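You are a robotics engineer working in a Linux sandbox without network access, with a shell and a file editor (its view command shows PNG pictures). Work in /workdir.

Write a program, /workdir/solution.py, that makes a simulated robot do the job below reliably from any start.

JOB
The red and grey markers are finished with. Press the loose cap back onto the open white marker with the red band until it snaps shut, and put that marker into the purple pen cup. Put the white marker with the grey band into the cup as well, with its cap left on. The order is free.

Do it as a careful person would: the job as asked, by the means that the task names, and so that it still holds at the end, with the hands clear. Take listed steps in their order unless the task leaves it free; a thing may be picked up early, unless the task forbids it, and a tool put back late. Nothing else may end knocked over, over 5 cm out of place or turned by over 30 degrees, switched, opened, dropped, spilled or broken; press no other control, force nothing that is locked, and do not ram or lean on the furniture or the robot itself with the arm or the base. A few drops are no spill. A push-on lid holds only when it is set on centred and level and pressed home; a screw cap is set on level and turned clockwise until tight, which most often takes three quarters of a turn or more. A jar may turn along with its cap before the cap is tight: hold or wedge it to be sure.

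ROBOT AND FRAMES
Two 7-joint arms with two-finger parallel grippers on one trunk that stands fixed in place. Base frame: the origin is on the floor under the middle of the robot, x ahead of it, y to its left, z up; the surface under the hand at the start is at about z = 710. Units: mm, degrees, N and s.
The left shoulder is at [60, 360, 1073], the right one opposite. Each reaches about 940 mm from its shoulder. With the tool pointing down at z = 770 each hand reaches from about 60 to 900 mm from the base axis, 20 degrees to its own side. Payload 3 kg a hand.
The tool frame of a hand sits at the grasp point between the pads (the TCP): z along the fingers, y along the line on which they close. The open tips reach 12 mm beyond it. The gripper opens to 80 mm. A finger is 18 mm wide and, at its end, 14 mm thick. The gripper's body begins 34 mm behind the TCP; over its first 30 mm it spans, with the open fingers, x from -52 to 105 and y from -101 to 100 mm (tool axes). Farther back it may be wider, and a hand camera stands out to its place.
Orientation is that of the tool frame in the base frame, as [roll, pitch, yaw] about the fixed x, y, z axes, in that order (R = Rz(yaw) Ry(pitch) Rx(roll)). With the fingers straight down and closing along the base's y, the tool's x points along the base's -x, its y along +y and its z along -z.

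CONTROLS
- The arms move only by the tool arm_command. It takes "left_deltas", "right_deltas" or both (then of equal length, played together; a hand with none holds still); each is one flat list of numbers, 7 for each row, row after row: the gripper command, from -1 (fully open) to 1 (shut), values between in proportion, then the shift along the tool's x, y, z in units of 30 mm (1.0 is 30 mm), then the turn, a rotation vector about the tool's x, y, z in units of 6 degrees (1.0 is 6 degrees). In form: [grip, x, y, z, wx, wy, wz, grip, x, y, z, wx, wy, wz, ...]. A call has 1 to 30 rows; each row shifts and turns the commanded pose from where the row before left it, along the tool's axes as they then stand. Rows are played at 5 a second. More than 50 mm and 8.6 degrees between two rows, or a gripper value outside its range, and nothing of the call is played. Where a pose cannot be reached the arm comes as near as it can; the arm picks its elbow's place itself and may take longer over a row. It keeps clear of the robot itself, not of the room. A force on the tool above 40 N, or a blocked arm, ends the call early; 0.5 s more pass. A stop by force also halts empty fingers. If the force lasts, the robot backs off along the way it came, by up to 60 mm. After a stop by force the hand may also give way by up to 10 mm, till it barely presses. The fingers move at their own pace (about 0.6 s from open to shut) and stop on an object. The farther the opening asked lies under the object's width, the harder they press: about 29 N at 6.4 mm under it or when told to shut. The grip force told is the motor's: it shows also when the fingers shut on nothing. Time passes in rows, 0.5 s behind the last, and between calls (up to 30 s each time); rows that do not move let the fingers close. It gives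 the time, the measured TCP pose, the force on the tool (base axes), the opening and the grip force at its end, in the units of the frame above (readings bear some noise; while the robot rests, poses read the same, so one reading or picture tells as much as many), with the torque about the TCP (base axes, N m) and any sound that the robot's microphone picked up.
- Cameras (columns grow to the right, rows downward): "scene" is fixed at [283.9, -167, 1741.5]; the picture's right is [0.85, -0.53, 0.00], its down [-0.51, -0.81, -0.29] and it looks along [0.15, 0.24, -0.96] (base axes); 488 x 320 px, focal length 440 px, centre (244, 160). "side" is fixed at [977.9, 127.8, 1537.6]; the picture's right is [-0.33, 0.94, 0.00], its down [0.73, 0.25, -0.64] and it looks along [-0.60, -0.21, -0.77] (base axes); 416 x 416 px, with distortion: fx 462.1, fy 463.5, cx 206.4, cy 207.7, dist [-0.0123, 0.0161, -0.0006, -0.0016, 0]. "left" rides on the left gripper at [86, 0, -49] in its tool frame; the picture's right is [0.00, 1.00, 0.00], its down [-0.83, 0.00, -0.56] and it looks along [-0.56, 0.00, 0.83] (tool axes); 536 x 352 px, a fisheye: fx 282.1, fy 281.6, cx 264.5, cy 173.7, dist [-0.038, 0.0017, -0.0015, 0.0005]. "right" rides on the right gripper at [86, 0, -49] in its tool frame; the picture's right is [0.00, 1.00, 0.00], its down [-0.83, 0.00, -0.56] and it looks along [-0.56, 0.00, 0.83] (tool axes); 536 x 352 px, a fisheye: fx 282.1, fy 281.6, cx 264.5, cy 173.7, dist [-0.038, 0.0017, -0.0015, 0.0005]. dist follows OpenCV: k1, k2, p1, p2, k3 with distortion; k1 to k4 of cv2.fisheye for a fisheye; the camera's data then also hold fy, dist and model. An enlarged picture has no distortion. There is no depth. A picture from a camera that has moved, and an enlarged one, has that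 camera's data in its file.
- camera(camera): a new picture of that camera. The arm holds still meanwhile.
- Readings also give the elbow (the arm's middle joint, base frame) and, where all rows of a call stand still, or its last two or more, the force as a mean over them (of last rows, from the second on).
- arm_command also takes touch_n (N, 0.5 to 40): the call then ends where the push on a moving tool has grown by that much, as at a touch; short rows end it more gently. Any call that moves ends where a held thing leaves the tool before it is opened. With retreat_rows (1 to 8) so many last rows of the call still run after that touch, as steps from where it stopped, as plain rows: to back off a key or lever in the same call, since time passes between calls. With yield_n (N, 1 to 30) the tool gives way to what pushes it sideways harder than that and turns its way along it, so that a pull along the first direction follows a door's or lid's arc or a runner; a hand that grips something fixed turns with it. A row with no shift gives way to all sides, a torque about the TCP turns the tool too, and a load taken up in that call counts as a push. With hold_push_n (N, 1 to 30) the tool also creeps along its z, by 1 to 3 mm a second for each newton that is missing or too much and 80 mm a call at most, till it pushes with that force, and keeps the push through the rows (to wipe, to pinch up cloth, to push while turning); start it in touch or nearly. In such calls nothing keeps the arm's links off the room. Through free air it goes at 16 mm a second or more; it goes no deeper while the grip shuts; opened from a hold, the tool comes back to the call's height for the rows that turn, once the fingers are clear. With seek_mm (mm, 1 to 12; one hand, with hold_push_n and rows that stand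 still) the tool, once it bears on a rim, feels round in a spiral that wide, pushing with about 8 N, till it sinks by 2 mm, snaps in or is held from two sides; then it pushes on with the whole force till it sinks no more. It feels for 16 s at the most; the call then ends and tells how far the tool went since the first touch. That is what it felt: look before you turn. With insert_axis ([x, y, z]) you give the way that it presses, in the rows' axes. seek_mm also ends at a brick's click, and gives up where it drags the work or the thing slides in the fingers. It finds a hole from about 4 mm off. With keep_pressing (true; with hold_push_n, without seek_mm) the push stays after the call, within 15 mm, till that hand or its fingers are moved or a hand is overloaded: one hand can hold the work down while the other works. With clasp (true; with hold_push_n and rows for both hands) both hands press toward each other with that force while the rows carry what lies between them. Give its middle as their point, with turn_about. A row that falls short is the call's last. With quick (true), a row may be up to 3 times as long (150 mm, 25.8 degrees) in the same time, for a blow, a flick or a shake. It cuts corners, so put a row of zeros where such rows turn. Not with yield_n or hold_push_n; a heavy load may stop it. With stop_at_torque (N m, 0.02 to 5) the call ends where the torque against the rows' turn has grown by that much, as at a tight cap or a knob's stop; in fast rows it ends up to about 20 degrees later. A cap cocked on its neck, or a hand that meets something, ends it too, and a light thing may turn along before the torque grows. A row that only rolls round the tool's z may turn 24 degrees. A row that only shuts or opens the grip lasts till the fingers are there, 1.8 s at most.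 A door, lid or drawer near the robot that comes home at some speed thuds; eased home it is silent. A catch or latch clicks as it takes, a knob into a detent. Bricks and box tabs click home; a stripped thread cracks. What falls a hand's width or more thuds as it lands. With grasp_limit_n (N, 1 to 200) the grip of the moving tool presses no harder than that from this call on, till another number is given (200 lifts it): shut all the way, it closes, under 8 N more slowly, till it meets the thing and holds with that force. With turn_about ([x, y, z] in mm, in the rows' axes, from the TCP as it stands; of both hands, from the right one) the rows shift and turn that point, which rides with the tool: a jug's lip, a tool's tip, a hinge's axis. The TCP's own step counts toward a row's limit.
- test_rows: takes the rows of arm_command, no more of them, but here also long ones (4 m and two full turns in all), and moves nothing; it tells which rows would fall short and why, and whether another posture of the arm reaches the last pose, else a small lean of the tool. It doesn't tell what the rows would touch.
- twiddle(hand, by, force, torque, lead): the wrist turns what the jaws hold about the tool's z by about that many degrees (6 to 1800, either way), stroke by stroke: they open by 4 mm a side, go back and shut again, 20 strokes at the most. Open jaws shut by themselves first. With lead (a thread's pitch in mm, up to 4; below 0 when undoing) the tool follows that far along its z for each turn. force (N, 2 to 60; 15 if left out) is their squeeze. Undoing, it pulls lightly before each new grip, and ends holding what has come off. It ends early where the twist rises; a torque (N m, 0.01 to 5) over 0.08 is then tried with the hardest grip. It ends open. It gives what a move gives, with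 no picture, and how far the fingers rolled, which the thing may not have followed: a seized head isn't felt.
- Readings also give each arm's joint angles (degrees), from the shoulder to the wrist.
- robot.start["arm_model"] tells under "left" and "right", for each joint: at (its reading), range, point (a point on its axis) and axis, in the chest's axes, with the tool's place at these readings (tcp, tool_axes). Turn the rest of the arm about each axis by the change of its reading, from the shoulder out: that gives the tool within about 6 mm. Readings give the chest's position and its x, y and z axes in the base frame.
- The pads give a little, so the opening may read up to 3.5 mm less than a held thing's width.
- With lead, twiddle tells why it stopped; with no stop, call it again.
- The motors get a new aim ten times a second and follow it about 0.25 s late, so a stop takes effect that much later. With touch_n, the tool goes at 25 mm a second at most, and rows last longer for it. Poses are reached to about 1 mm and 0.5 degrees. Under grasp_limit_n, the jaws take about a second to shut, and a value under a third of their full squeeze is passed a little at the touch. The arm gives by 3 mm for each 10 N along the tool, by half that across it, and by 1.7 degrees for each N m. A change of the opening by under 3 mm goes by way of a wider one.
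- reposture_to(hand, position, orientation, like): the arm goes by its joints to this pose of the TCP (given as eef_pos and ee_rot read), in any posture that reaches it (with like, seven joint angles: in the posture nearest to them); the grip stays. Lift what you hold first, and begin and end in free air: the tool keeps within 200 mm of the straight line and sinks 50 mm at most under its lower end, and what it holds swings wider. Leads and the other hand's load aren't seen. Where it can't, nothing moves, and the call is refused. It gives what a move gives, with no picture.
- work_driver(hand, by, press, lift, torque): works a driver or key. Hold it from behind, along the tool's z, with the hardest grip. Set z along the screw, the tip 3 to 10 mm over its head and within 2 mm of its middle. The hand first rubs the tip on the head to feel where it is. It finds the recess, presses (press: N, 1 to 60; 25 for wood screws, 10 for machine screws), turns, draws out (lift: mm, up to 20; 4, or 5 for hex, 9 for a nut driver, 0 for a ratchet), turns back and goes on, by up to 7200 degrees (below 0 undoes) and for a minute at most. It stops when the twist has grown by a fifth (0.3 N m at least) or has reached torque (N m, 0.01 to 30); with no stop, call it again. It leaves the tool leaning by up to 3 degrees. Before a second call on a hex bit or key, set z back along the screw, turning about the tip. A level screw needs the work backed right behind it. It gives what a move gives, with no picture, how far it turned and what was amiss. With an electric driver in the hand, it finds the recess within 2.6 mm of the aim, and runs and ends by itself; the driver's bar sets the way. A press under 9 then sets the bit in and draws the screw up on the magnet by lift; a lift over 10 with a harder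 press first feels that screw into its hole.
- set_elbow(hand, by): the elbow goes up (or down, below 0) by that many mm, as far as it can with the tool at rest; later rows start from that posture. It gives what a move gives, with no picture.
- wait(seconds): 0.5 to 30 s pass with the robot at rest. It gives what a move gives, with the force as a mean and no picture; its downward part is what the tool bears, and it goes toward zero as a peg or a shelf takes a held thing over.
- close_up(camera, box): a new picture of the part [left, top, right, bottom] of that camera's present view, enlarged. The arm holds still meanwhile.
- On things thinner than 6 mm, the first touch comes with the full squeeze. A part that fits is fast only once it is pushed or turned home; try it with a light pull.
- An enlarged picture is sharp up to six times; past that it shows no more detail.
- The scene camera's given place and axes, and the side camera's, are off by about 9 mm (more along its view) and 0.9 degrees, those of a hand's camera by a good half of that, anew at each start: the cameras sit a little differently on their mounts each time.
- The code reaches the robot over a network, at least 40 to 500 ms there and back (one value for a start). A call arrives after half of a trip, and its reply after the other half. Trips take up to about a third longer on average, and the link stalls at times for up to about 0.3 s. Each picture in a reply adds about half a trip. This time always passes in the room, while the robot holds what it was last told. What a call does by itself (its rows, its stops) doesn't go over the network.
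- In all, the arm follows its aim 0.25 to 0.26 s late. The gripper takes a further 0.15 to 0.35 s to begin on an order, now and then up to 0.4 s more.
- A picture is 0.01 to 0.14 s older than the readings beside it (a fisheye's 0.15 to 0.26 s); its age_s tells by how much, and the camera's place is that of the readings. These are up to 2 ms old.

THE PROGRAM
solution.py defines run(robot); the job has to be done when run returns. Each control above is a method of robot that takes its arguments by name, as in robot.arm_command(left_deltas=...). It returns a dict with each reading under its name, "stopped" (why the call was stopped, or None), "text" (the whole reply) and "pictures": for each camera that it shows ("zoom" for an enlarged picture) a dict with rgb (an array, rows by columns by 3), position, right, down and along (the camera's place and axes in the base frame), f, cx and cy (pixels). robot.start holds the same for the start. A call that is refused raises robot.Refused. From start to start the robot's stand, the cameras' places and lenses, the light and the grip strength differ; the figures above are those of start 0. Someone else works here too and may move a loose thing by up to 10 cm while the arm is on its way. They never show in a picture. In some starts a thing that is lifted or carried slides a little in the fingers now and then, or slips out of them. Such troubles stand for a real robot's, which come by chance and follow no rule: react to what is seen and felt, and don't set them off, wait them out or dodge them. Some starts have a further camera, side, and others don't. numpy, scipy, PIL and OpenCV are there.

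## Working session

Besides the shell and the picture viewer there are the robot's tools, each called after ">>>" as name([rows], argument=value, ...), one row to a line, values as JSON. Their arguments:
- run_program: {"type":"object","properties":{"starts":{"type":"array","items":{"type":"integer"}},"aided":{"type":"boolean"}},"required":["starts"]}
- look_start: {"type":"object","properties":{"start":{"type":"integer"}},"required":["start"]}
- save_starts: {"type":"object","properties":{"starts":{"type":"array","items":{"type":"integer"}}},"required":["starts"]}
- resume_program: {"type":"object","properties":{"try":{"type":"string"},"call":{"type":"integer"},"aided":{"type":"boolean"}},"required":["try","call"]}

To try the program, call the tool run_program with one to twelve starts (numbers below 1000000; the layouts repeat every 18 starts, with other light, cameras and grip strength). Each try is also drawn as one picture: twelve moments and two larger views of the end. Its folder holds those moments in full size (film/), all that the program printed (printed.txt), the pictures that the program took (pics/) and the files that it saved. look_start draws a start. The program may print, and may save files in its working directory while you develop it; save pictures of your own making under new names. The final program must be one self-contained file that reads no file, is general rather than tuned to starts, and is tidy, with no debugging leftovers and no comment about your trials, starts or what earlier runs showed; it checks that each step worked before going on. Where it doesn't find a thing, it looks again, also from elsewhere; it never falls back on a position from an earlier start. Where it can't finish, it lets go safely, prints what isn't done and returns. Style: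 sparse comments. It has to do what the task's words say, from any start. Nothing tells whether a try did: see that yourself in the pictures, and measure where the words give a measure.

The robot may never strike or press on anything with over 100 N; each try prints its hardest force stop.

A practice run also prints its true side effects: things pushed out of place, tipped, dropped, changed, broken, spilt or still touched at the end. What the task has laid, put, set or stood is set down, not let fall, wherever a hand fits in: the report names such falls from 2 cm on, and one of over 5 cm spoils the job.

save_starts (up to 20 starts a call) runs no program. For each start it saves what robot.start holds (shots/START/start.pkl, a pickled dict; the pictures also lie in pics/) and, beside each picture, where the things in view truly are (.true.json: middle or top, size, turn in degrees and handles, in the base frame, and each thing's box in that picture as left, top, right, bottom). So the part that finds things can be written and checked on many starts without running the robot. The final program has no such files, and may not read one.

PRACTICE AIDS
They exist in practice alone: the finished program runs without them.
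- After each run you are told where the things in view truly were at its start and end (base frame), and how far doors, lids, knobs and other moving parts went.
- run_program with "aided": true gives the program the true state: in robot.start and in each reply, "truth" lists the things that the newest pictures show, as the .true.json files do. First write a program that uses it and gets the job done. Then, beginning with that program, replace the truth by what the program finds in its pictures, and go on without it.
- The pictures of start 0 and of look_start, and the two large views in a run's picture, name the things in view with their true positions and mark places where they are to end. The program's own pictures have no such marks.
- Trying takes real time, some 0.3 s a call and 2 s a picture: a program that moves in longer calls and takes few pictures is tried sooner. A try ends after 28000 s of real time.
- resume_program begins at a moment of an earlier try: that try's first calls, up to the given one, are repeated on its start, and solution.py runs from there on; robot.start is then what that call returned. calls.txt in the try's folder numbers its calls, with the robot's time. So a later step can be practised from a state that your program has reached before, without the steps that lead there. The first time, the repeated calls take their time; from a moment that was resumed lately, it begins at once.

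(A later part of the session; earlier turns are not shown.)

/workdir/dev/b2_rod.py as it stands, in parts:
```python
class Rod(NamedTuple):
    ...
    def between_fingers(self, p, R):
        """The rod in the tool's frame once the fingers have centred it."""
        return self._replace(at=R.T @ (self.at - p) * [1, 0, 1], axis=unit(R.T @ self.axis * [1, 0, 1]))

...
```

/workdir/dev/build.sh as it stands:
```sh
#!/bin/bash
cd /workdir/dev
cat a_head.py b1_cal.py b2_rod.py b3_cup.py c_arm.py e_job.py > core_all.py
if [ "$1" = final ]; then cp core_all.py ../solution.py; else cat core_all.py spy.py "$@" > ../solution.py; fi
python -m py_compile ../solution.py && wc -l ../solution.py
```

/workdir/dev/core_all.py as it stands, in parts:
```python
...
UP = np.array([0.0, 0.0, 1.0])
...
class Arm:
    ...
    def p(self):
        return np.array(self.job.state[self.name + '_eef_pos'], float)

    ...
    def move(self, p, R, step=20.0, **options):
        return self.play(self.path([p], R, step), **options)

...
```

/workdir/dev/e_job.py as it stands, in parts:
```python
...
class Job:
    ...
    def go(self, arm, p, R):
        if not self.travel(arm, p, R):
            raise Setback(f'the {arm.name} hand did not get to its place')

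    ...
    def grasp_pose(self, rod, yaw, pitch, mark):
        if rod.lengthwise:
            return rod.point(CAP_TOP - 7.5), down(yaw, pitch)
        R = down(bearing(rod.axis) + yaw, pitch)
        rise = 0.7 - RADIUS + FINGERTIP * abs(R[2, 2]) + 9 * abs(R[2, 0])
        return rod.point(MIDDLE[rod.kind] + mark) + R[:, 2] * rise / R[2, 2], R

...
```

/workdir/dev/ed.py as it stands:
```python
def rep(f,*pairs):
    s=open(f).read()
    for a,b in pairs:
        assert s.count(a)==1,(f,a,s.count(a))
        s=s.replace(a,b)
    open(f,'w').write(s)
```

```bash
cd /workdir/dev; cat e_job.py
```

```text
NAMES = {'open': 'the open red marker', 'red': 'the red marker', 'grey': 'the grey marker', 'cap': 'the loose cap'}
CONVINCING = {'open': 1.1, 'red': 1.1, 'grey': 1.2, 'cap': 0.9}
OUTLOOKS = [(560, 0), (650, -170), (650, 170), (420, -120), (420, 120), (500, -400), (500, 400)]


class Job:
    def __init__(self, robot):
        self.robot, self.state, self.heard = robot, dict(robot.start), ''
        self.arms = [Arm(self, 'left'), Arm(self, 'right')]
        self.table = 710.0
        self.cup = self.cup_views = None
        self.last_seen, self.blocked = {}, []
        self.tries = 0

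    def call(self, control, **arguments):
        try:
            reply = getattr(self.robot, control)(**arguments)
        except self.robot.Refused as refusal:
            raise Setback(f'the robot refused a move ({refusal})')
        self.state.update(reply)
        self.heard += str(reply.get('heard', ''))
        for arm in self.arms:
            arm.yaw += wrap(lean_and_yaw(arm.R)[1] - arm.yaw)
        for arm in self.arms:
            if arm.load and not arm.holding:
                kind, self.last_seen[arm.load.kind], arm.load = arm.load.kind, arm.held.middle, None
                raise Setback(f'{NAMES[kind]} slipped out')
        return reply

    def persist(self, step, *arguments):
        """Run the step until it has worked; returns what stood in its way, or None."""
        for self.tries in range(16):
            try:
                if self.tries:
                    self.disengage()
                return step(*arguments)
            except Hopeless as setback:
                return str(setback)
            except Setback as setback:
                trouble = str(setback)
        return trouble

    def carrier(self, kind):
        return next((arm for arm in self.arms if arm.load and arm.load.kind == kind), None)

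    # Getting about

    def fits(self, points, clearance):
        near_cup = False if self.cup is None else apart(points, self.cup) < 62 + clearance / 2
        return (points[:, 2] > self.table + clearance / 2 + np.where(near_cup, 138, clearance / 2)).all()

    def travel(self, arm, p, R):
        """Up, across and down, no higher than the things on the table require."""
        shape = np.vstack([HAND, np.array([[0, -1, 0], [0, 1, 0]]) * (arm.opening / 2 + 14) + UP * FINGERTIP,
                           *([arm.load.point(np.linspace(*SPAN[arm.load.kind], 6))] if arm.load else [])])
        for height in max(arm.p[2], p[2]) + np.arange(0, 300, 10):
            poses = arm.path([at_height(arm.p, height), at_height(p, height), p], R, 22.0 if arm.load else 35.0)
            if all(self.fits(q + shape @ Q.T, 30) for q, Q in poses if q[2] > height - 1):
                break
        return arm.play(poses)

    def go(self, arm, p, R):
        if not self.travel(arm, p, R):
            raise Setback(f'the {arm.name} hand did not get to its place')

    def park(self, arm):
        home = np.array([480.0, 520.0 * arm.side, self.table + 290])
        if np.linalg.norm(arm.p - home) > 20:
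            self.travel(arm, home, down(0))
            if abs(self.state[arm.name + '_joint angles'][0] - arm.posture[0]) > 35 or apart(arm.p, home) > 20:
                self.call('reposture_to', hand=arm.name, position=home.tolist(), orientation=[180, 0, 180], like=arm.posture)

    def make_way(self, arm, place):
        """Keep this arm clear of the other one's work at that place."""
        if not arm.load:
            self.park(arm)
        elif (arm.p - place)[1] * arm.side < 200:
            self.go(arm, np.array([max(arm.p[0], 560), place[1] + 220 * arm.side, max(arm.p[2], self.table + 70)]), arm.R)

    def disengage(self):
        close = np.linalg.norm(self.arms[0].p - self.arms[1].p) < 150
        for arm in sorted(self.arms, key=lambda arm: bool(arm.load and not arm.load.lengthwise)):
            if not arm.load:
                arm.grip(max(arm.opening, 22.0))
            if close or arm.p[2] < self.table + (45 if arm.load else 170):
                arm.back_off(60)

    # Looking

    def look_at(self, target, distance, yaw=0, pitch=-34, arm=None):
        """Bring the camera of a free hand to look at the target, by default straight down."""
        arm = arm or min(self.arms, key=lambda arm: (arm.load is not None, apart(arm.shoulder, target)))
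        for lean in np.arange(pitch, 20, 8):
            R = down(yaw, lean)
            p = target - R @ (CAMERA_ALONG * distance + CAMERA_AT)
            if arm.stretch(p, R) < 695:
                break
        self.make_way(arm.other, p)
        arm.opening = 80.0
        self.travel(arm, p, R)
        return arm

    def calibrate(self):
        """Find the hand cameras' offsets and the table's height on a richly patterned patch."""
        picture = self.look_at(at_height(OUTLOOKS[0], self.table), 400).picture()
        ground = TABLE_GRID + UP * self.table
        pattern = picture.sample(ground, ndimage.gaussian_gradient_magnitude(np.ptp(picture.logs, axis=2), 0.8))
        pattern = ndimage.gaussian_filter(np.minimum(pattern, 0.08) * picture.shows(ground, 5), 40 / CELL)
        pattern *= np.exp(-(apart(ground, np.array([450.0, 0, 0])) / 400) ** 2)
        for place in cup_guesses(picture, self.table)[:1]:
            pattern *= apart(ground, place) > 200
            self.cup = place
        patch = ground.reshape(-1, 3)[np.argmax(pattern)]
        views = []
        for hand in (1, 0):
            arm = self.arms[hand]
            for yaw, pitch, distance in (-30, -5, 260), (30, -40, 200), (90, -5, 260), (150, -20, 220):
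                self.look_at(patch, distance + 15 * self.tries, -arm.side * (yaw - 15 * self.tries), pitch, arm)
                views.append((hand, arm.close_up(patch, distance / 2)))
        fit = fit_mounts(views, self.table)
        if fit is not None:
            (self.arms[0].mount, self.arms[1].mount), self.table = fit
        elif self.tries < 2:
            raise Setback('the cameras could not be matched')

    def find_cup(self):
        for outlook in [None] * (self.cup is not None) + OUTLOOKS:
            places = [self.cup] if outlook is None else cup_guesses(
                self.look_at(at_height(outlook, self.table), 400).picture(), self.table)
            for place in places:
                arm = self.look_at(place + UP * 60, 260)
                place, clarity = fit_cup([arm.close_up(place + UP * CUP_HEIGHT, 110)], place, 64.0)
                if clarity > 0.25:
                    self.cup = place
                    return arm
        raise Hopeless('the purple cup was not found')

    def survey_cup(self):
        """Look into the cup from all sides."""
        arm, views = self.find_cup(), []
        for offset in [np.zeros(3), *circle(52, 6) @ turn(UP * np.pi / 6)]:
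            views.append(self.look_at(self.cup + offset + UP * 60, 240, arm=arm).close_up(self.cup + UP * 70, 68))
        self.cup, _ = fit_cup(views, self.cup, 8.0)
        self.cup_views, self.blocked = views, []

    def in_cup(self, kind):
        self.survey_cup()
        return stands_in_cup(self.cup_views, kind, self.cup).score > -1.0

    def locate(self, kind):
        """Where the thing is on the table, searched for from where it was last."""
        views = [(outlook, 0, -34) for outlook in OUTLOOKS]
        if kind in self.last_seen:
            views = [(self.last_seen[kind], *way) for way in ((0, -34), (0, 0), (90, 0), (180, 0), (-90, 0))] + views
        for place, yaw, pitch in views:
            arm = self.look_at(at_height(place, self.table), 300 if kind == 'cap' else 380, yaw, pitch)
            picture = arm.picture()
            others = [self.cup + UP * np.arange(0, 140, 20)[:, None]]
            if arm.other.load:
                others.append(arm.other.held.point(np.linspace(*SPAN[arm.other.load.kind], 20)))
            rods = [rod for rod in find_rods(picture, kind, self.table) if rod.score > 0.5 and not any(
                picture.overlaps(rod.middle, points, size) for points, size in zip(others, (45, 12)))]
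            rods = [rod for guess in rods[:3] for rod in find_rods(arm.close_up(guess.ends, 25), kind, self.table)]
            best = max(rods, key=lambda rod: rod.score, default=None)
            if best and best.score > CONVINCING[kind]:
                self.last_seen[kind] = best.middle
                return best
        raise Hopeless(f'{NAMES[kind]} was not found')

    def measure_load(self, arm, hidden=TAIL):
        """Correct the load's place in the hand by the other hand's camera."""
        picture = arm.other.close_up(arm.held.point([hidden, CAP_TOP]), 20)
        for reach in 7.5, 20.0:
            rod = refine([picture], arm.held, arm.R[:, 1], reach, reach, strict=False, hidden=hidden)
            if rod.score > 0.9:
                arm.load = rod.between_fingers(arm.p, arm.R)
                return

    # Taking and putting down

    def grasp_pose(self, rod, yaw, pitch, mark):
        if rod.lengthwise:
            return rod.point(CAP_TOP - 7.5), down(yaw, pitch)
        R = down(bearing(rod.axis) + yaw, pitch)
        rise = 0.7 - RADIUS + FINGERTIP * abs(R[2, 2]) + 9 * abs(R[2, 0])
        return rod.point(MIDDLE[rod.kind] + mark) + R[:, 2] * rise / R[2, 2], R

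    def best_grasp(self, rod):
        """The arm, its grasp, and whether the thing can be worked with as it is then held."""
        options = []
        for arm, flip, skew, pitch, mark in itertools.product(
                self.arms, range(0, 360, 90 if rod.lengthwise else 180), (0, -12, 12, -24, 24), (0, 12, -15, -30),
                (0,) if rod.kind == 'cap' else (0, -12, -24, -40, 20, 40)):
            p, R = self.grasp_pose(rod, flip + skew, pitch, mark)
            stretch, twist = arm.stretch(p, R), arm.wrist_turn(p, R)[0]
            if stretch < 703 and twist < 156 and self.fits(p + HAND @ R.T, 4):
                handy = rod.kind == 'cap' or (flip == 0 and pitch >= 0 and -24 <= mark <= 0)
                cost = (300 * (arm.load is not None) + 100 * (not handy) + 2 * abs(skew) + abs(pitch) + abs(mark) / 2
                        + stretch / 20 + max(twist - 110, 0) / 2 + rod.lengthwise * abs(wrap(flip)) / 10)
                options.append((cost, arm, (flip + skew, pitch, mark), handy))
        if not options:
            raise Hopeless(f'{NAMES[rod.kind]} is out of reach')
        return min(options, key=lambda option: option[0])[1:]

    def pick(self, arm, rod, grasp):
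        self.make_way(arm.other, rod.middle)
        arm.grip(32.0)
        p, R = self.grasp_pose(rod, *grasp)
        self.go(arm, p + UP * 90, R)
        for height in 35, 14:
            picture = arm.close_up(rod.ends, 20) if rod.kind == 'cap' else arm.picture()
            rod = refine([picture], rod, UP, 4.5, 0.0 if rod.lengthwise else 4.0)
            if rod.score < 0.7:
                raise Setback(f'{NAMES[rod.kind]} is no longer where it was')
            p, R = self.grasp_pose(rod, *grasp)
            if not arm.move(p + UP * height, R, 12.0, **({'touch_n': 5} if height < 20 else {})):
                raise Setback(f'the way to {NAMES[rod.kind]} was blocked')
        arm.settle(p + UP * 14, R)
        if arm.move(p + UP * 4, R, 4.0, touch_n=4):
            arm.move(p, R, 1.5, touch_n=4)
        if arm.p[2] > p[2] + 4:
            raise Setback(f'the way to {NAMES[rod.kind]} was blocked')
        arm.grip(0.0)
        if not arm.holding:
            raise Setback(f'the fingers missed {NAMES[rod.kind]}')
        arm.load = rod.between_fingers(arm.p, arm.R)
        arm.move(arm.p + UP * 50, R, 12.0)

    def lay_down(self, arm):
        """Set the load down where both hands can take it."""
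        load = arm.load
        place = np.array([620.0, 60.0 * arm.side, self.table + RADIUS])
        if load.kind == 'cap' and load.lengthwise:
            p, R = load.tool_pose(down(0), place - UP * (MOUTH + RADIUS), UP)
        elif load.lengthwise:
            axis = down(0, -60) @ load.axis
            p, R = load.tool_pose(down(0, -60), place - axis * TAIL, axis)
        else:
            R = down(0 if load.axis[0] < 0 else -180)
            p, R = load.tool_pose(R, place - heading(0) * MIDDLE[load.kind], heading(0))
        self.make_way(arm.other, place)
        self.go(arm, p + UP * 40, R)
        if arm.move(p + UP * 8, R, 6.0, touch_n=3):
            arm.move(p - UP * 3, R, 1.5, touch_n=3)
        arm.release(32.0)
        arm.move(arm.p + UP * 60, R, 10.0)

    def fetch(self, kind):
        """The arm that holds the thing, picked up if need be."""
        if self.carrier(kind):
            return self.carrier(kind)
        rod = self.locate(kind)
        arm, grasp, handy = self.best_grasp(rod)
        if arm.load:
            self.lay_down(arm)
        self.pick(arm, rod, grasp)
        if not handy:
            self.lay_down(arm)
            raise Setback(f'{NAMES[kind]} lay awkwardly')
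        return arm

    # Work between the hands

    def stage(self, arm, height):
        return np.array([620.0, np.clip(arm.held.at[1], -200, 200), self.table + height])

    def line_up(self, holder, grip):
        """Hold the marker up and bring the other hand in line with it; returns that hand's pose for each gap."""
        taker = holder.other
        if grip.lengthwise:
            place, R = self.stage(holder, 90), down(-90 * holder.side, 45)
            facing = frame(R[:, 0], -heading(0))
        else:
            place, R = self.stage(holder, 190), down(-70 * holder.side, 90)
            facing = down(70 * holder.side, 90) if grip.axis[0] < 0 else down(70 * holder.side + 180, -90)

        def pose(gap, aside=0.0):
            return (taker.load or grip).tool_pose(facing, holder.held.point(gap) + facing[:, 1] * aside, holder.held.axis)

        self.make_way(taker, place)
        self.go(holder, *holder.load.tool_pose(R, place, -R[:, 0]))
        self.go(taker, *pose(80))
        taker.move(*pose(42), 8.0)
        self.measure_load(holder, hidden=10.0)
        return pose

    def let_go(self, holder):
        """Leave the marker to the other hand."""
        taker = holder.other
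        taker.load = holder.held.between_fingers(taker.p, taker.R)
        holder.release(40.0)
        holder.back_off(70)
        self.measure_load(taker)

    def hand_over(self, holder):
        taker = holder.other
        taker.grip(32.0)
        pose = self.line_up(holder, Rod(holder.load.kind, UP * (CAP_TOP - 7), -UP))
        if not taker.move(*pose(0), 5.0, touch_n=5):
            raise Setback('the hand met the marker')
        taker.settle(*pose(0))
        taker.grip(0.0)
        if not taker.holding:
            raise Setback('the fingers missed the marker')
        self.let_go(holder)
        return taker

    def press_cap(self, holder, pose):
        """Centre the cap on the nib and press it home; True once it is fast."""
        taker = holder.other
        for aside in 0.0, 2.5, -2.5:
            taker.move(*pose(29), 4.0)
            error = mouth_error(holder.close_up(taker.held.point(MOUTH), 12), holder.held, taker.held)
            taker.load = taker.held._replace(at=taker.held.at + error).between_fingers(taker.p, taker.R)
            taker.settle(*pose(28, aside))
            self.heard = ''
            taker.move(*pose(8, aside), 3.0, touch_n=4)
            if (taker.held.at - holder.held.at) @ holder.held.axis < 18:
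                taker.move(*pose(-14, aside), 1.5, touch_n=9)
            taker.move(taker.p + holder.held.axis * 3, taker.R, 2.0)
            if 'snap' in self.heard or not taker.move(*pose(32, aside), 3.0, touch_n=4):
                return True
        return False

    def cap_marker(self):
        if self.carrier('red'):
            return
        for kind in 'open', 'cap', 'open':
            holder = self.fetch(kind)
        taker = holder.other
        if not taker.load:
            raise Setback('one hand had to serve for both the marker and the cap')
        if not self.press_cap(holder, self.line_up(holder, taker.load)):
            self.disengage()
            self.empty_hands()
            raise Setback('the cap did not snap on')
        holder.load = holder.load._replace(kind='red')
        if taker.load.lengthwise:
            self.let_go(holder)
        else:
            taker.release(40.0)
            taker.back_off(80)

    def insert(self, arm, spare_another):
        foot, rim = best_channel(cup_room(self.cup_views, self.cup), self.blocked, spare_another)
        axis = unit(rim - foot)
        R = min((frame(-axis, heading(bearing(rim) + side)) for side in (90, -90)),
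                key=lambda R: arm.wrist_turn(self.cup, R)[0] + abs(wrap(lean_and_yaw(R)[1] - arm.yaw)) / 2)

        def pose(height):
            return arm.load.tool_pose(R, self.cup + foot + axis * (height - TAIL), axis)

        self.park(arm.other)
        self.go(arm, *pose(158))
        place, clarity = fit_cup([arm.close_up(self.cup + UP * CUP_HEIGHT, 75)], self.cup, 12.0)
        if clarity < 0.15 or apart(place, self.cup) > 4:
            self.cup_views = None
            raise Setback('the cup has moved')
        arm.settle(*pose(150))
        if arm.move(*pose(36), 8.0, touch_n=4):
            arm.move(*pose(-4), 3.0, touch_n=3)
        if arm.held.point(TAIL)[2] > self.table + CUP_FLOOR + 18:
            self.blocked.append((foot, rim))
            arm.move(*pose(158), 8.0)
            raise Setback('the way into the cup was blocked')
        arm.release(22.0)
        arm.back_off(60)

    def stow(self, kind):
        if not self.carrier(kind) and apart(self.last_seen.get(kind, np.inf), self.cup) < 100 and self.in_cup(kind):
            return
        if self.cup_views is None:
            self.survey_cup()
        arm = self.fetch(kind)
        if not arm.load.lengthwise:
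            arm = self.hand_over(arm)
        self.insert(arm, spare_another=kind == 'red')
        if not self.in_cup(kind):
            raise Setback(f'{NAMES[kind]} does not show in the cup')

    def empty_hands(self):
        for arm in self.arms:
            if arm.load:
                self.lay_down(arm)

    def finish(self):
        self.empty_hands()
        for arm in self.arms:
            self.park(arm)


def run(robot):
    job = Job(robot)
    unready = job.persist(job.calibrate) or job.persist(job.survey_cup)
    uncapped = unready or job.persist(job.cap_marker)
    red_out = uncapped or job.persist(job.stow, 'red')
    job.persist(job.empty_hands)
    grey_out = unready or job.persist(job.stow, 'grey')
    not_clear = job.persist(job.finish)
    for trouble, task in ((uncapped, 'capping the red marker'), (red_out, 'putting the red marker into the cup'),
                          (grey_out, 'putting the grey marker into the cup'), (not_clear, 'clearing the hands')):
        if trouble:
            print(f'Not done: {task}; {trouble}.')
```

```bash
cd /workdir; cat dev/spy.py dev/x2.py dev/ev.py dev/data.py dev/show.py; grep -n "" runs/015_start19/log.txt | sed -n 55,90p | cut -c1-400; ls runs/015_start19
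```

```text
import pickle as _pk, sys as _sys, time as _time
class Spy:
    def __init__(self, robot):
        self._r = robot; self.start = robot.start; self.Refused = robot.Refused
        self.shots = []; self.f = open('log.txt', 'w'); self.n = 0; self.st = dict(robot.start); self.T = {}
    def log(self, *a):
        print(*a, file=self.f); self.f.flush()
    def save(self):
        _pk.dump(self.shots, open('shots.pkl', 'wb'))
    def __getattr__(self, name):
        fn = getattr(self._r, name)
        def call(**kw):
            rep = fn(**kw); self.n += 1; self.st.update(rep); st = self.st
            fr = _sys._getframe(1); stack = []
            while fr and len(stack) < 7:
                if fr.f_code.co_name not in ('play', 'call', '<listcomp>', '<module>', '<genexpr>', 'persist', 'run', '_run_code', 'go', 'w', '_run_module_as_main'): stack.append(fr.f_code.co_name)
                fr = fr.f_back
            tag = '<'.join(stack[:4])
            h = kw.get('camera') or kw.get('hand') or ('left' if 'left_deltas' in kw else 'right' if 'right_deltas' in kw else None)
            extra = [l for l in rep['text'].split('\n') if not l.startswith(('left_', 'right_', 'time', 'chest', 'left joints', 'right joints', 'stops so', 'taken')) and 'times; it has' not in l]
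            line = f"{self.n} {st['time']:.0f}s {tag}"
            if h in ('left', 'right'):
                line += f" {h[0]} {np.round(st[h + '_eef_pos']).astype(int).tolist()} w{st[h + '_width']}"
                if name == 'arm_command': line += f" F{st[h + '_force']} j{np.round(st[h + '_joint angles']).astype(int).tolist()}"
            self.log(line.replace(', ', ','), *[e[:170] for e in extra])
            poses = {a: (np.array(st[a + '_eef_pos']), Rotation.from_euler('xyz', st[a + '_ee_rot'], degrees=True).as_matrix(), st[a + '_width']) for a in ('left', 'right')}
            for c, p in rep.get('pictures', {}).items():
                self.shots.append(dict(p, tag=tag, cam=h, n=self.n, truth=rep.get('truth'), poses=poses, table=_J[0].table if _J else 710, cup=_J[0].cup if _J else None, mount=[a.mount for a in _J[0].arms if a.name == h][0] if _J else None))
            if rep.get('pictures'):
                self.T = {t['name']: np.array(t['centre'], float) for t in rep.get('truth') or []}
            return rep
        return call

_J, _S = [], []
def _r(v, k=1): return np.round(v, k).tolist()
def _wrap(name, show):
    fn = globals()[name]
    def w(*a, **k):
        t = _time.process_time(); out = fn(*a, **k)
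        if _sys._getframe(1).f_code.co_name not in ('find_rods', 'stands_in_cup'):
            _S[0].log(f'    {name}', show(out, *a).replace(', ', ','), f'{_time.process_time() - t:.1f}s' * (_time.process_time() - t > 1))
        return out
    globals()[name] = w
def _rod(r, *a):
    t = _S[0].T.get({'cap': 'red marker cap', 'grey': 'grey marker'}.get(r.kind, 'red marker'))
    return f'{r.kind} {r.score:.2f} {_r(r.middle, 0)} {_r(r.axis, 2)}' + (f' err{_r(r.middle - t)}' if t is not None else '') + (f' moved{_r(r.middle - a[1].middle)} {np.degrees(np.linalg.norm(swing(r.axis, a[1].axis))):.1f}d' if len(a) > 1 and isinstance(a[1], Rod) else '')
_wrap('refine', _rod); _wrap('stands_in_cup', _rod)
_wrap('find_rods', lambda o, *a: ' | '.join(f'{r.score:.2f} {_r(r.middle[:2], 0)}' for r in o[:4]))
_wrap('mouth_error', lambda o, *a: f'{_r(o)}')
_wrap('fit_cup', lambda o, *a: f'{_r(o[0])} {o[1]:.2f}')
_wrap('best_channel', lambda o, *a: f'{_r(o[0][:2])} {_r(o[1][:2])}')
_wrap('fit_mounts', lambda o, *a: 'NONE' if o is None else f'{_r(o[0][:, :3])} {o[1]:.1f}')
def _init(self, *a):
    Exception.__init__(self, *a); _S[0].log('  SETBACK', *a)
Setback.__init__ = _init
_ji = Job.__init__
def _jinit(self, robot): _ji(self, robot); _J[:] = [self]
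Job.__init__ = _jinit
_run = run
def run(robot):
    robot = Spy(robot); _S[:] = [robot]
    try: globals().get('dev', _run)(robot)
    except Exception as e:
        import traceback; robot.log(traceback.format_exc()); print('EXC', e)
    robot.save()

def dev(robot):
    job = Job(robot)
    job.persist(job.calibrate); job.persist(job.find_cup); job.persist(job.fetch, 'open'); job.persist(job.fetch, 'cap')
    taker = job.carrier('cap')
    rng = np.random.default_rng(int(abs(robot.start['pictures']['left']['rgb'].mean() * 1000)) % 100000)
    job.go(taker, np.array([630, taker.p[1], 830.]), down(rng.uniform(-90, 60), rng.choice([-35, 30])))
    taker.release(60); taker.back_off(30); robot.log('DROPPED', job.heard)
    robot.log('END', job.persist(job.cap_marker))
    job.persist(job.survey_cup)
    robot.log('END', job.persist(job.stow, 'red'))
    job.persist(job.finish)
import sys,re,glob
# events: setbacks with the lines before, channels, in-cup scores, odd stops
for d in [x for a in sys.argv[1:] for x in sorted(glob.glob('/workdir/runs/'+a+'*'))]:
    L=[re.sub(r' F\[.*?\] j\[.*?\]','',l.rstrip()) for l in open(d+'/log.txt')]
    print('==',d.split('/')[-1],open(d+'/printed.txt').read().strip()[:300])
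    out=[]
    for i,l in enumerate(L):
        if 'SETBACK' in l: print('  ',L[i-1].strip()[:130],'=>',l.strip()[8:])
        elif 'best_channel' in l: out.append(l.split(None,1)[1])
        elif 'stands_in' in l: out.append(' '.join(l.split()[1:3]+[w for w in l.split() if w.startswith('err')]))
        elif 'NONE' in l or 'Trace' in l or (re.search('stopped|reach|thud',l) and not re.search('snap|move<insert|left the tool',l) and 'SETBACK' not in L[min(i+1,len(L)-1)]): print('   !',l[:170])
    print('  ',' '.join(out))
import pickle, glob, numpy as np, os, time
G={}
exec(''.join(open('/workdir/dev/'+f).read() for f in ['a_head.py']+sorted(os.path.basename(p) for p in glob.glob('/workdir/dev/b[0-9]_*.py'))),globals())
RUNS=['008_start11']+[f'009_start{i}' for i in range(13,25)]
def load(r):
    S=pickle.load(open(f'/workdir/runs/{r}/shots.pkl','rb'))
    for s in S:
        if s['cam'] in s['poses']: p,R,_=s['poses'][s['cam']]; s['position']=p+R@CAMERA_AT
    return S
def mounts(r):
    f=f'/workdir/runs/{r}/mounts.pkl'
    if not os.path.exists(f):
        S=load(r); V=[(int(s['cam']=='right'),Picture(s)) for s in S if s['tag'].startswith('close_up<cal')]
        pickle.dump(fit_mounts(V,710.),open(f,'wb'))
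    m,z=pickle.load(open(f,'rb')); return {'left':m[0],'right':m[1],'z':z}
def truth(s,name):
    for t in s['truth'] or []:
        if t['name']==name: return np.array(t['centre'],float)
import sys,pickle,cv2,numpy as np
# show.py out cols width run:n run:n ...
out,cols,w=sys.argv[1],int(sys.argv[2]),int(sys.argv[3]); ims=[]; C={}
for a in sys.argv[4:]:
    r,ns=a.split(':')
    if r not in C: C={r:pickle.load(open(f'/workdir/runs/{r}/shots.pkl','rb'))}
    for n in ns.split(','):
        s=[x for x in C[r] if x['n']==int(n)][0]
        im=s['rgb'][...,::-1]; k=w/max(im.shape[:2]); im=cv2.resize(im,None,fx=k,fy=k,interpolation=cv2.INTER_AREA)
        t=np.zeros((w,w,3),np.uint8); t[:im.shape[0],:im.shape[1]]=im[:w,:w]
        cv2.putText(t,f'{r[4:]}:{n}',(3,14),0,0.45,(0,255,255),1); ims.append(t)
while len(ims)%cols: ims.append(ims[0]*0)
cv2.imwrite('/workdir/v/'+out,np.vstack([np.hstack(ims[i:i+cols]) for i in range(0,len(ims),cols)]))
55:47 114s travel<make_way<look_at<locate r [682,-220,780] w11.3 F[-0.5,-1.0,-0.4] j[12,40,0,106,0,34,-4]
56:48 119s travel<look_at<locate<fetch l [601,-3,924] w80.1 F[0.5,0.0,1.1] j[24,48,8,67,11,95,28]
57:49 119s picture<locate<fetch<dev l [601,-3,924] w80.1
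58:    find_rods 1.33 [619.0,-20.0] | 0.94 [425.0,-103.0] | 0.91 [405.0,-292.0] | 0.86 [419.0,-210.0] 
59:50 119s close_up<locate<fetch<dev l [601,-3,924] w80.1
60:    find_rods 1.54 [618.0,-20.0] | 0.99 [634.0,-18.0] | 0.96 [624.0,-39.0] | 0.91 [632.0,-28.0] 
61:51 119s close_up<locate<fetch<dev l [601,-3,924] w80.1
62:    find_rods 0.94 [400.0,-129.0] | 0.86 [400.0,-155.0] | 0.63 [450.0,-96.0] | 0.55 [434.0,-102.0] 
63:52 119s close_up<locate<fetch<dev l [601,-3,924] w80.1
64:    find_rods 1.07 [486.0,-313.0] | 1.04 [413.0,-307.0] | 0.94 [398.0,-222.0] | 0.90 [405.0,-286.0] 
65:53 122s grip<pick<fetch<dev l [601,-3,924] w32.0 F[-0.4,-0.9,-0.2] j[24,48,8,67,11,95,28]
66:54 124s travel<pick<fetch<dev l [615,-14,922] w32.0 F[0.3,0.4,-0.7] j[30,33,4,93,2,60,32] left hand out of reach, approached as far as the arm can: row 6 (row 6: the arm would meet the other arm; short by 3.0 mm and 4.0 degrees)
67:  SETBACK the left hand did not get to its place
68:55 126s travel<look_at<locate<fetch l [630,-19,926] w80.2 F[-0.7,0.7,-0.2] j[26,49,7,64,8,89,29]
69:56 126s picture<locate<fetch<dev l [630,-19,926] w80.2
70:    find_rods 1.38 [620.0,-19.0] | 0.94 [428.0,-102.0] | 0.92 [634.0,-18.0] | 0.88 [404.0,-207.0] 
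71:57 126s close_up<locate<fetch<dev l [630,-19,926] w80.2
72:    find_rods 1.56 [619.0,-20.0] | 1.01 [626.0,-29.0] | 0.99 [632.0,-26.0] | 0.87 [639.0,-15.0] 
73:58 126s close_up<locate<fetch<dev l [630,-19,926] w80.2
74:    find_rods 1.02 [493.0,-152.0] | 0.78 [502.0,-132.0] | 0.65 [497.0,-128.0] | 0.54 [435.0,-102.0] 
75:59 126s close_up<locate<fetch<dev l [630,-19,926] w80.2
76:    find_rods 1.55 [619.0,-20.0] | 0.99 [628.0,-28.0] | 0.95 [633.0,-21.0] | 0.76 [626.0,-7.0] 
77:60 130s grip<pick<fetch<dev l [630,-19,926] w32.3 F[0.6,-0.2,-0.5] j[26,49,7,64,8,89,29]
78:61 131s travel<pick<fetch<dev l [623,-20,926] w32.3 F[-0.7,-1.1,0.6] j[29,36,4,86,3,66,32] left hand out of reach, approached as far as the arm can: row 4 (row 4: the arm would meet the other arm; short by 3.0 mm and 5.0 degrees)
79:  SETBACK the left hand did not get to its place
80:62 133s travel<look_at<locate<fetch l [631,-21,926] w79.8 F[-0.3,0.1,0.2] j[26,50,7,62,8,90,30]
81:63 133s picture<locate<fetch<dev l [631,-21,926] w79.8
82:    find_rods 1.31 [620.0,-19.0] | 0.93 [426.0,-102.0] | 0.90 [406.0,-292.0] | 0.86 [416.0,-306.0] 
83:64 133s close_up<locate<fetch<dev l [631,-21,926] w79.8
84:    find_rods 1.55 [619.0,-20.0] | 0.99 [627.0,-29.0] | 0.98 [632.0,-22.0] | 0.73 [626.0,-6.0] 
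85:65 133s close_up<locate<fetch<dev l [631,-21,926] w79.8
86:    find_rods 0.96 [507.0,-154.0] | 0.77 [502.0,-132.0] | 0.68 [498.0,-128.0] | 0.54 [435.0,-102.0] 
87:66 133s close_up<locate<fetch<dev l [631,-21,926] w79.8
88:    find_rods 1.01 [487.0,-316.0] | 0.99 [402.0,-301.0] | 0.97 [415.0,-307.0] | 0.88 [491.0,-221.0] 
89:67 137s grip<pick<fetch<dev l [632,-21,926] w32.3 F[0.9,0.1,-0.4] j[26,50,7,62,8,90,30]
90:68 138s travel<pick<fetch<dev l [623,-20,926] w32.3 F[0.1,0.1,-0.4] j[30,35,4,88,2,64,32] left hand out of reach, approached as far as the arm can: row 4 (row 4: the arm would meet the other arm; short by 2.0 mm and 4.0 degrees)
calls.txt
film
film.png
log.txt
pics
printed.txt
shots.pkl
solution.py
```

```bash
cd /workdir; python dev/ev.py 015_start14 015_start15 015_start18 014 | cut -c1-260; tail -8 runs/015_start14/log.txt | cut -c1-250; grep -h "would meet" runs/01[23]*/log.txt | cut -c1-250 | head
```

```text
== 015_start14 EXC 'left'
   ! 46 108s move<pick<fetch<dev r [680,-182,722] w32.4 stopped in row 5 (right hand): the force on the tool changed by as much as was asked; the commanded pose now lies on th
   ! Traceback (most recent call last):
   
== 015_start15 EXC 'left'
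   51 123s travel<pick<fetch<dev l [611,-12,924] w32.1 left hand out of reach, approached as far as the arm can: row 5 (row 5: the ar => the left hand did not get to its place
   58 129s travel<pick<fetch<dev l [625,-20,925] w32.1 left hand out of reach, approached as far as the arm can: row 4 (row 4: the ar => the left hand did not get to its place
   ! Traceback (most recent call last):
   
== 015_start18 EXC 'left'
   refine open -0.08 [682.0,-86.0,716.0] [0.94,0.34,0.0] err[7.7,-87.3,-0.2] moved[2.2,-4.4,0.0] 2.6d => the open red marker is no longer where it was
   ! Traceback (most recent call last):
   
== 014_start14 
   ! 81 166s move<dev l [616,-147,854] w11.7 stopped in row 11 (left hand): the force on the tool changed by as much as was asked; the commanded pose now lies on the row's lin
   ! 85 173s move<dev l [613,-142,859] w11.7 stopped in row 7 (left hand): the force on the tool changed by as much as was asked; the commanded pose now lies on the row's line
   ! 91 185s move<dev l [622,-148,853] w11.7 stopped in row 11 (left hand): the force on the tool changed by as much as was asked; the commanded pose now lies on the row's lin
   ! 94 190s move<dev l [624,-143,858] w11.7 stopped in row 7 (left hand): the force on the tool changed by as much as was asked; the commanded pose now lies on the row's line
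   ! 105 208s move<dev l [619,-141,855] w11.7 stopped in row 7 (left hand): the force on the tool changed by as much as was asked; the commanded pose now lies on the row's lin
   ! 109 215s move<dev l [619,-141,854] w11.7 stopped in row 7 (left hand): the force on the tool changed by as much as was asked; the commanded pose now lies on the row's lin
   ! 114 224s move<dev l [621,-153,853] w11.7 stopped in row 11 (left hand): the force on the tool changed by as much as was asked; the commanded pose now lies on the row's li
   ! 117 229s move<dev l [619,-149,860] w11.7 stopped in row 7 (left hand): the force on the tool changed by as much as was asked; the commanded pose now lies on the row's lin
   ! 120 234s move<dev l [620,-151,860] w11.7 stopped in row 7 (left hand): the force on the tool changed by as much as was asked; the commanded pose now lies on the row's lin
   ! 126 242s move<dev l [615,-150,847] w11.7 stopped in row 11 (left hand): the force on the tool changed by as much as was asked; the commanded pose now lies on the row's li
   ! 127 249s dev l [612,-161,838] w11.7 the left tool went since the first touch: [-4.6, -9.1, -7.2] stopped in row 5 (left hand): it sank and bears again, or is held from tw
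   
== 014_start18 
   refine open -0.05 [684.0,-86.0,716.0] [0.93,0.38,0.0] err[49.8,64.3,-0.4] moved[4.7,-3.6,0.0] 4.8d => the open red marker is no longer where it was
   ! 97 196s move<dev l [615,-145,855] w11.6 stopped in row 11 (left hand): the force on the tool changed by as much as was asked; the commanded pose now lies on the row's lin
   ! 103 206s move<dev l [623,-140,860] w11.6 stopped in row 7 (left hand): the force on the tool changed by as much as was asked; the commanded pose now lies on the row's lin
   ! 108 214s move<dev l [624,-142,860] w11.6 stopped in row 7 (left hand): the force on the tool changed by as much as was asked; the commanded pose now lies on the row's lin
   ! 113 222s move<dev l [625,-142,859] w11.6 stopped in row 6 (left hand): the force on the tool changed by as much as was asked; the commanded pose now lies on the row's lin
   ! 116 228s move<dev l [620,-147,851] w11.6 stopped in row 11 (left hand): the force on the tool changed by as much as was asked; the commanded pose now lies on the row's li
   ! 119 234s move<dev l [621,-144,853] w11.6 stopped in row 8 (left hand): the force on the tool changed by as much as was asked; the commanded pose now lies on the row's lin
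   ! 123 241s move<dev l [620,-140,854] w11.6 stopped in row 6 (left hand): the force on the tool changed by as much as was asked; the commanded pose now lies on the row's lin
   ! 126 247s move<dev l [621,-150,852] w11.6 stopped in row 11 (left hand): the force on the tool changed by as much as was asked; the commanded pose now lies on the row's li
   ! 130 255s move<dev l [621,-152,853] w11.6 stopped in row 10 (left hand): the force on the tool changed by as much as was asked; the commanded pose now lies on the row's li
   ! 133 260s move<dev l [620,-149,860] w11.6 stopped in row 7 (left hand): the force on the tool changed by as much as was asked; the commanded pose now lies on the row's lin
   ! 140 269s move<dev l [617,-144,854] w11.6 stopped in row 6 (left hand): the force on the tool changed by as much as was asked; the commanded pose now lies on the row's lin
   ! 141 272s dev l [619,-154,847] w11.6 the left tool went since the first touch: [1.6, -8.0, -5.3] stopped in row 5 (left hand): it sank and bears again, or is held from two
   
  File "solution.py", line 1095, in run
    try: globals().get('dev', _run)(robot)
         ~~~~~~~~~~~~~~~~~~~~~~~~~~^^^^^^^
  File "solution.py", line 1104, in dev
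    rng = np.random.default_rng(int(abs(job.state['pictures']['left']['rgb'].mean() * 1000)) % 100000)
                                        ~~~~~~~~~~~~~~~~~~~~~^^^^^^^^
KeyError: 'left'
```

```bash
cd /workdir; grep -v "^    find_rods" runs/012_start18/log.txt | sed -e 's/ F\[[^]]*\]//' | cut -c1-170 | sed -n 30,150p
```

```text
29 94s travel<look_at<find_cup<survey_cup l [493,138,942] w80.1 j[17,17,5,114,11,81,18]
30 94s close_up<find_cup<survey_cup<_run_module_as_main l [493,138,942] w80.1
    fit_cup [432.0,160.0,709.9] 0.48 
31 96s travel<look_at<survey_cup<_run_module_as_main l [474,161,920] w80.1 j[16,15,5,120,11,76,16]
32 96s close_up<survey_cup<_run_module_as_main l [474,161,920] w80.1
33 98s travel<look_at<survey_cup<_run_module_as_main l [519,134,922] w80.1 j[17,23,5,108,11,81,18]
34 98s close_up<survey_cup<_run_module_as_main l [519,134,922] w80.1
35 100s travel<look_at<survey_cup<_run_module_as_main l [520,187,921] w80.1 j[14,21,3,112,8,80,14]
36 100s close_up<survey_cup<_run_module_as_main l [520,187,921] w80.1
37 102s travel<look_at<survey_cup<_run_module_as_main l [475,210,921] w80.1 j[13,13,3,123,9,76,12]
38 102s close_up<survey_cup<_run_module_as_main l [475,210,921] w80.1
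39 104s travel<look_at<survey_cup<_run_module_as_main l [430,187,922] w80.1 j[15,8,5,130,11,74,14]
40 104s close_up<survey_cup<_run_module_as_main l [430,187,922] w80.1
41 106s travel<look_at<survey_cup<_run_module_as_main l [430,133,920] w80.1 j[18,11,8,127,13,74,19]
42 106s close_up<survey_cup<_run_module_as_main l [430,133,920] w80.1
43 108s travel<look_at<survey_cup<_run_module_as_main l [475,107,921] w80.1 j[19,19,8,115,12,78,20]
44 108s close_up<survey_cup<_run_module_as_main l [475,107,921] w80.1
    fit_cup [431.8,160.0,709.9] 0.55 
45 112s travel<park<make_way<look_at l [480,522,1000] w80.1 j[-4,-12,-16,142,-4,49,-18]
46 117s travel<look_at<locate<fetch r [602,0,1002] w80.1 j[27,45,2,61,14,104,29]
47 117s picture<locate<fetch<cap_marker r [602,0,1002] w80.1
48 117s close_up<locate<fetch<cap_marker r [602,0,1002] w80.1
    refine open 1.96 [680.0,-81.0,716.0] [0.96,0.29,0.0] err[-1.3,-0.1,0.1] moved[0.2,0.1,0.0] 0.6d 
49 117s close_up<locate<fetch<cap_marker r [602,0,1002] w80.1
    refine open 1.04 [741.0,-55.0,716.0] [-0.88,-0.47,0.0] err[60.3,25.5,0.1] moved[-0.1,1.2,0.0] 2.4d 
50 117s close_up<locate<fetch<cap_marker r [602,0,1002] w80.1
    refine open 1.02 [681.0,-85.0,716.0] [0.9,0.44,0.0] err[0.3,-3.6,0.1] moved[-1.3,2.7,0.0] 6.6d 
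51 121s grip<pick<fetch<cap_marker r [602,0,1002] w32.5 j[27,45,2,61,14,104,29]
52 125s travel<pick<fetch<cap_marker r [678,-83,814] w32.5 j[25,42,-1,96,1,42,7]
53 125s picture<pick<fetch<cap_marker r [678,-83,814] w32.5
    refine open 1.56 [681.0,-81.0,716.0] [0.96,0.29,0.0] err[0.1,-0.2,0.1] moved[1.4,-0.2,0.0] 0.0d 
54 127s move<pick<fetch<cap_marker r [683,-81,759] w32.5 j[25,49,-1,93,1,38,7]
55 127s picture<pick<fetch<cap_marker r [683,-81,759] w32.5
    refine open 1.52 [680.0,-82.0,716.0] [0.95,0.3,0.0] err[-1.3,-1.3,0.1] moved[-1.4,-1.0,0.0] 0.4d 
56 130s move<pick<fetch<cap_marker r [680,-83,738] w32.5 j[25,51,-1,93,1,36,6]
57 131s move<settle<pick<fetch r [679,-82,738] w32.5 j[25,51,-1,93,1,36,6]
58 133s move<pick<fetch<cap_marker r [681,-82,727] w32.5 j[24,53,0,92,1,35,6]
59 135s move<pick<fetch<cap_marker r [679,-82,725] w32.5 j[25,53,-1,92,1,35,6]
60 136s grip<pick<fetch<cap_marker r [679,-82,725] w11.3 j[25,53,-1,92,1,35,6]
61 138s move<pick<fetch<cap_marker r [680,-82,774] w11.3 j[24,47,0,94,1,39,6]
62 141s travel<make_way<look_at<locate r [680,-219,780] w11.3 j[15,40,-2,106,3,34,-7]
63 146s travel<look_at<locate<fetch l [602,-3,922] w80.1 j[24,49,7,66,11,96,28]
64 146s picture<locate<fetch<cap_marker l [602,-3,922] w80.1
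65 146s close_up<locate<fetch<cap_marker l [602,-3,922] w80.1
    refine cap 1.23 [634.0,34.0,716.0] [-0.99,-0.17,0.0] err[14.5,5.3,-8.9] moved[-1.6,-0.6,0.0] 3.9d 
66 146s close_up<locate<fetch<cap_marker l [602,-3,922] w80.1
    refine cap 0.93 [404.0,-159.0,716.0] [0.55,0.84,0.0] err[-215.7,-188.2,-8.9] moved[0.7,0.4,0.0] 1.9d 
67 146s close_up<locate<fetch<cap_marker l [602,-3,922] w80.1
    refine cap 0.39 [464.0,-94.0,716.0] [0.99,-0.14,0.0] err[-155.6,-123.3,-8.9] moved[6.9,-2.6,0.0] 8.0d 
68 149s grip<pick<fetch<cap_marker l [602,-2,922] w32.6 j[24,49,7,66,11,96,28]
69 156s travel<pick<fetch<cap_marker l [632,34,922] w32.6 j[4,33,30,99,-17,55,-117]
70 158s travel<pick<fetch<cap_marker l [633,34,814] w32.6 j[6,43,26,100,-27,43,-124]
71 158s close_up<pick<fetch<cap_marker l [633,34,814] w32.6
    refine cap 0.55 [629.0,31.0,716.0] [-0.99,-0.12,0.0] err[8.6,2.0,-8.9] moved[-5.9,-3.3,0.0] 2.6d 
72 161s move<pick<fetch<cap_marker l [635,34,759] w32.6 j[7,50,24,97,-29,39,-123]
73 161s close_up<pick<fetch<cap_marker l [635,34,759] w32.6
    refine cap 0.48 [628.0,38.0,716.0] [-0.98,-0.19,0.0] err[8.1,9.4,-8.9] moved[-6.4,4.0,0.0] 1.0d 
74 163s move<pick<fetch<cap_marker l [635,35,737] w32.6 j[8,52,23,97,-30,37,-123]
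75 164s move<settle<pick<fetch l [635,35,738] w32.6 j[8,52,23,96,-30,38,-123]
76 166s move<settle<pick<fetch l [634,34,738] w32.6 j[8,52,23,97,-31,37,-122]
77 168s move<pick<fetch<cap_marker l [635,34,728] w32.6 j[8,54,23,96,-31,37,-123]
78 169s move<pick<fetch<cap_marker l [633,35,723] w32.6 j[9,54,22,96,-31,37,-122]
79 171s grip<pick<fetch<cap_marker l [633,34,723] w0.0 j[9,54,22,96,-31,37,-122]
  SETBACK the fingers missed the loose cap
80 172s grip<disengage<_run_module_as_main l [633,35,723] w21.9 j[9,54,22,96,-31,37,-122]
81 175s move<back_off<disengage<_run_module_as_main l [633,35,784] w21.9 j[6,47,26,99,-29,41,-124]
82 182s travel<look_at<locate<fetch l [668,35,920] w21.9 j[19,54,11,56,3,95,-9]
83 184s travel<look_at<locate<fetch l [674,35,921] w21.9 j[21,70,8,27,6,112,19] left hand out of reach, approached as far as the arm can: row 6 (row 6: the arm is stretch
84 184s picture<locate<fetch<cap_marker l [674,35,921] w21.9
85 184s close_up<locate<fetch<cap_marker l [674,35,921] w21.9
    refine cap 1.59 [612.0,30.0,725.0] [0.0,0.0,1.0] err[0.7,0.2,-0.1] moved[1.9,-0.9,0.0] 0.0d 
86 184s close_up<locate<fetch<cap_marker l [674,35,921] w21.9
    refine cap 1.06 [603.0,21.0,716.0] [0.64,0.77,0.0] err[-8.4,-9.1,-8.9] moved[0.6,1.4,0.0] 1.8d 
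87 186s grip<pick<fetch<cap_marker l [674,35,921] w32.1 j[21,70,8,27,6,112,19]
88 190s travel<pick<fetch<cap_marker l [611,29,824] w32.1 j[25,36,7,106,-6,39,35]
89 190s close_up<pick<fetch<cap_marker l [611,29,824] w32.1
    refine cap 1.52 [609.0,30.0,725.0] [0.0,0.0,1.0] err[-1.5,0.4,-0.1] moved[-2.2,0.2,0.0] 0.0d 
90 192s move<pick<fetch<cap_marker l [609,31,766] w32.1 j[25,43,6,104,-7,33,36]
91 192s close_up<pick<fetch<cap_marker l [609,31,766] w32.1
    refine cap 1.37 [611.0,31.0,725.0] [0.0,0.0,1.0] err[-0.4,0.9,-0.1] moved[1.1,0.6,0.0] 0.0d 
92 195s move<pick<fetch<cap_marker l [610,32,746] w32.1 j[26,45,5,104,-7,32,36]
93 196s move<settle<pick<fetch l [611,30,747] w32.1 j[26,46,5,103,-7,32,35]
94 198s move<settle<pick<fetch l [611,30,747] w32.1 j[26,45,5,103,-7,32,35]
95 199s move<settle<pick<fetch l [610,30,746] w32.1 j[26,45,5,103,-7,31,36]
96 201s move<pick<fetch<cap_marker l [611,31,736] w32.1 j[26,47,5,103,-7,31,36]
97 202s move<pick<fetch<cap_marker l [610,31,732] w32.1 j[26,47,5,102,-7,31,36]
98 204s grip<pick<fetch<cap_marker l [610,31,733] w11.4 j[26,47,5,103,-7,30,35]
99 206s move<pick<fetch<cap_marker l [611,31,782] w11.4 j[25,41,6,105,-7,35,35]
100 211s travel<line_up<cap_marker<_run_module_as_main r [620,-207,807] w11.3 j[-43,49,50,121,22,28,-113]
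101 215s travel<line_up<cap_marker<_run_module_as_main l [622,-100,903] w11.4 j[1,43,40,102,36,22,-3]
102 217s move<line_up<cap_marker<_run_module_as_main l [619,-126,876] w11.4 j[6,48,39,99,34,20,-3]
103 217s close_up<measure_load<line_up<cap_marker l [619,-126,876] w11.4
    refine open 1.83 [620.0,-199.0,803.0] [0.0,0.71,0.7] err[0.3,0.2,0.3] moved[0.0,1.7,1.7] 0.5d 
104 220s move<cap_marker<_run_module_as_main l [621,-134,866] w11.4 j[6,50,38,96,34,20,-3]
105 221s move<settle<cap_marker<_run_module_as_main l [621,-135,867] w11.4 j[6,50,38,96,34,20,-3]
106 222s move<settle<cap_marker<_run_module_as_main l [618,-134,867] w11.4 j[6,50,39,97,34,19,-3]
107 224s move<settle<cap_marker<_run_module_as_main l [620,-134,867] w11.4 j[6,50,39,97,34,19,-3]
108 226s move<cap_marker<_run_module_as_main l [621,-150,853] w11.4 j[9,53,38,94,33,18,-3]
109 230s move<cap_marker<_run_module_as_main l [621,-158,844] w11.4 j[11,54,37,92,33,19,-1] heard: snap stopped in row 13 (left hand): the force on the tool changed by as
110 232s move<cap_marker<_run_module_as_main l [620,-156,845] w11.4 j[10,54,37,92,33,19,-2]
111 234s grip<release<let_go<cap_marker r [620,-207,807] w40.4 j[-42,48,50,121,21,27,-113]
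112 236s move<back_off<let_go<cap_marker r [621,-258,855] w40.4 j[-51,42,53,123,22,36,-113]
113 236s close_up<measure_load<let_go<cap_marker r [621,-258,855] w40.4
    refine red 1.21 [621.0,-200.0,802.0] [0.0,0.71,0.7] err[0.7,-0.8,-0.8] moved[-0.0,-1.6,-1.6] 0.0d 
    best_channel [-9.0,21.0] [-12.3,26.3] 
114 244s travel<park<insert<stow r [478,-520,1000] w40.4 j[-82,-23,60,142,25,53,-39]
115 248s park<insert<stow<_run_module_as_main r [480,-520,1000] w40.4
116 254s travel<insert<stow<_run_module_as_main l [472,98,996] w11.4 j[-16,-11,46,141,31,42,-104]
117 257s travel<insert<stow<_run_module_as_main l [413,198,998] w11.4 j[-9,-28,34,155,24,49,-149]
118 257s close_up<insert<stow<_run_module_as_main l [413,198,998] w11.4
    fit_cup [432.5,161.9,709.9] 0.46 
119 260s move<settle<insert<stow l [414,196,992] w11.4 j[-9,-27,34,155,24,47,-148]
120 261s move<settle<insert<stow l [413,197,990] w11.4 j[-9,-27,35,155,24,47,-148]
121 262s move<settle<insert<stow l [414,196,990] w11.4 j[-9,-26,34,155,24,47,-148]
122 268s move<insert<stow<_run_module_as_main l [417,189,876] w11.4 j[-15,-5,42,159,14,22,-141]
123 272s move<insert<stow<_run_module_as_main l [418,189,840] w11.4 j[-16,5,39,159,-5,14,-127] stopped in row 15 (left hand): the force on the tool changed by as much as 
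124 273s grip<release<insert<stow l [418,189,840] w22.8 j[-16,5,39,159,-4,14,-127]
125 276s move<back_off<insert<stow l [415,192,900] w22.8 j[-12,-11,40,159,19,27,-144]
126 283s travel<look_at<find_cup<survey_cup l [471,162,941] w22.8 j[-21,16,44,122,2,76,15]
127 284s travel<look_at<find_cup<survey_cup l [475,159,942] w22.8 j[-19,18,42,120,2,78,24]
128 284s close_up<find_cup<survey_cup<in_cup l [475,159,942] w22.8
```

```bash
cd /workdir/dev && python - <<'E'
from ed import rep
rep('e_job.py',
("""        elif (arm.p - place)[1] * arm.side < 200:
            self.go(arm, np.array([max(arm.p[0], 560), place[1] + 220 * arm.side, max(arm.p[2], self.table + 70)]), arm.R)
""","""        elif (arm.p - place)[1] * arm.side < 250:
            self.go(arm, np.array([max(arm.p[0], 560), place[1] + 280 * arm.side, max(arm.p[2], self.table + 70)]), arm.R)
"""),
("""        self.last_seen, self.blocked = {}, []
""","""        self.last_seen, self.blocked, self.failed_grasps = {}, [], []
"""),
("""                options.append((cost, arm, (flip + skew, pitch, mark), handy))
""","""                grasp = flip + skew, pitch, mark
                cost += 12 * sum(a == b for failed in self.failed_grasps for a, b in zip(failed, (arm, *grasp)))
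                options.append((cost, arm, grasp, handy))
"""),
("""        p, R = self.grasp_pose(rod, *grasp)
        self.go(arm, p + UP * 90, R)
""","""        p, R = self.grasp_pose(rod, *grasp)
        self.failed_grasps.append((arm, *grasp))
        self.go(arm, p + UP * 90, R)
"""),
("""            if rod.score < 0.7:
""","""            if rod.score < 0.7:
                self.failed_grasps = []
"""),
("""        arm.load = rod.between_fingers(arm.p, arm.R)
        arm.move(arm.p + UP * 50, R, 12.0)
""","""        arm.load, self.failed_grasps = rod.between_fingers(arm.p, arm.R), []
        arm.move(arm.p + UP * 50, R, 12.0)
"""))
E
./build.sh x2.py
```

```text
1114 ../solution.py
```

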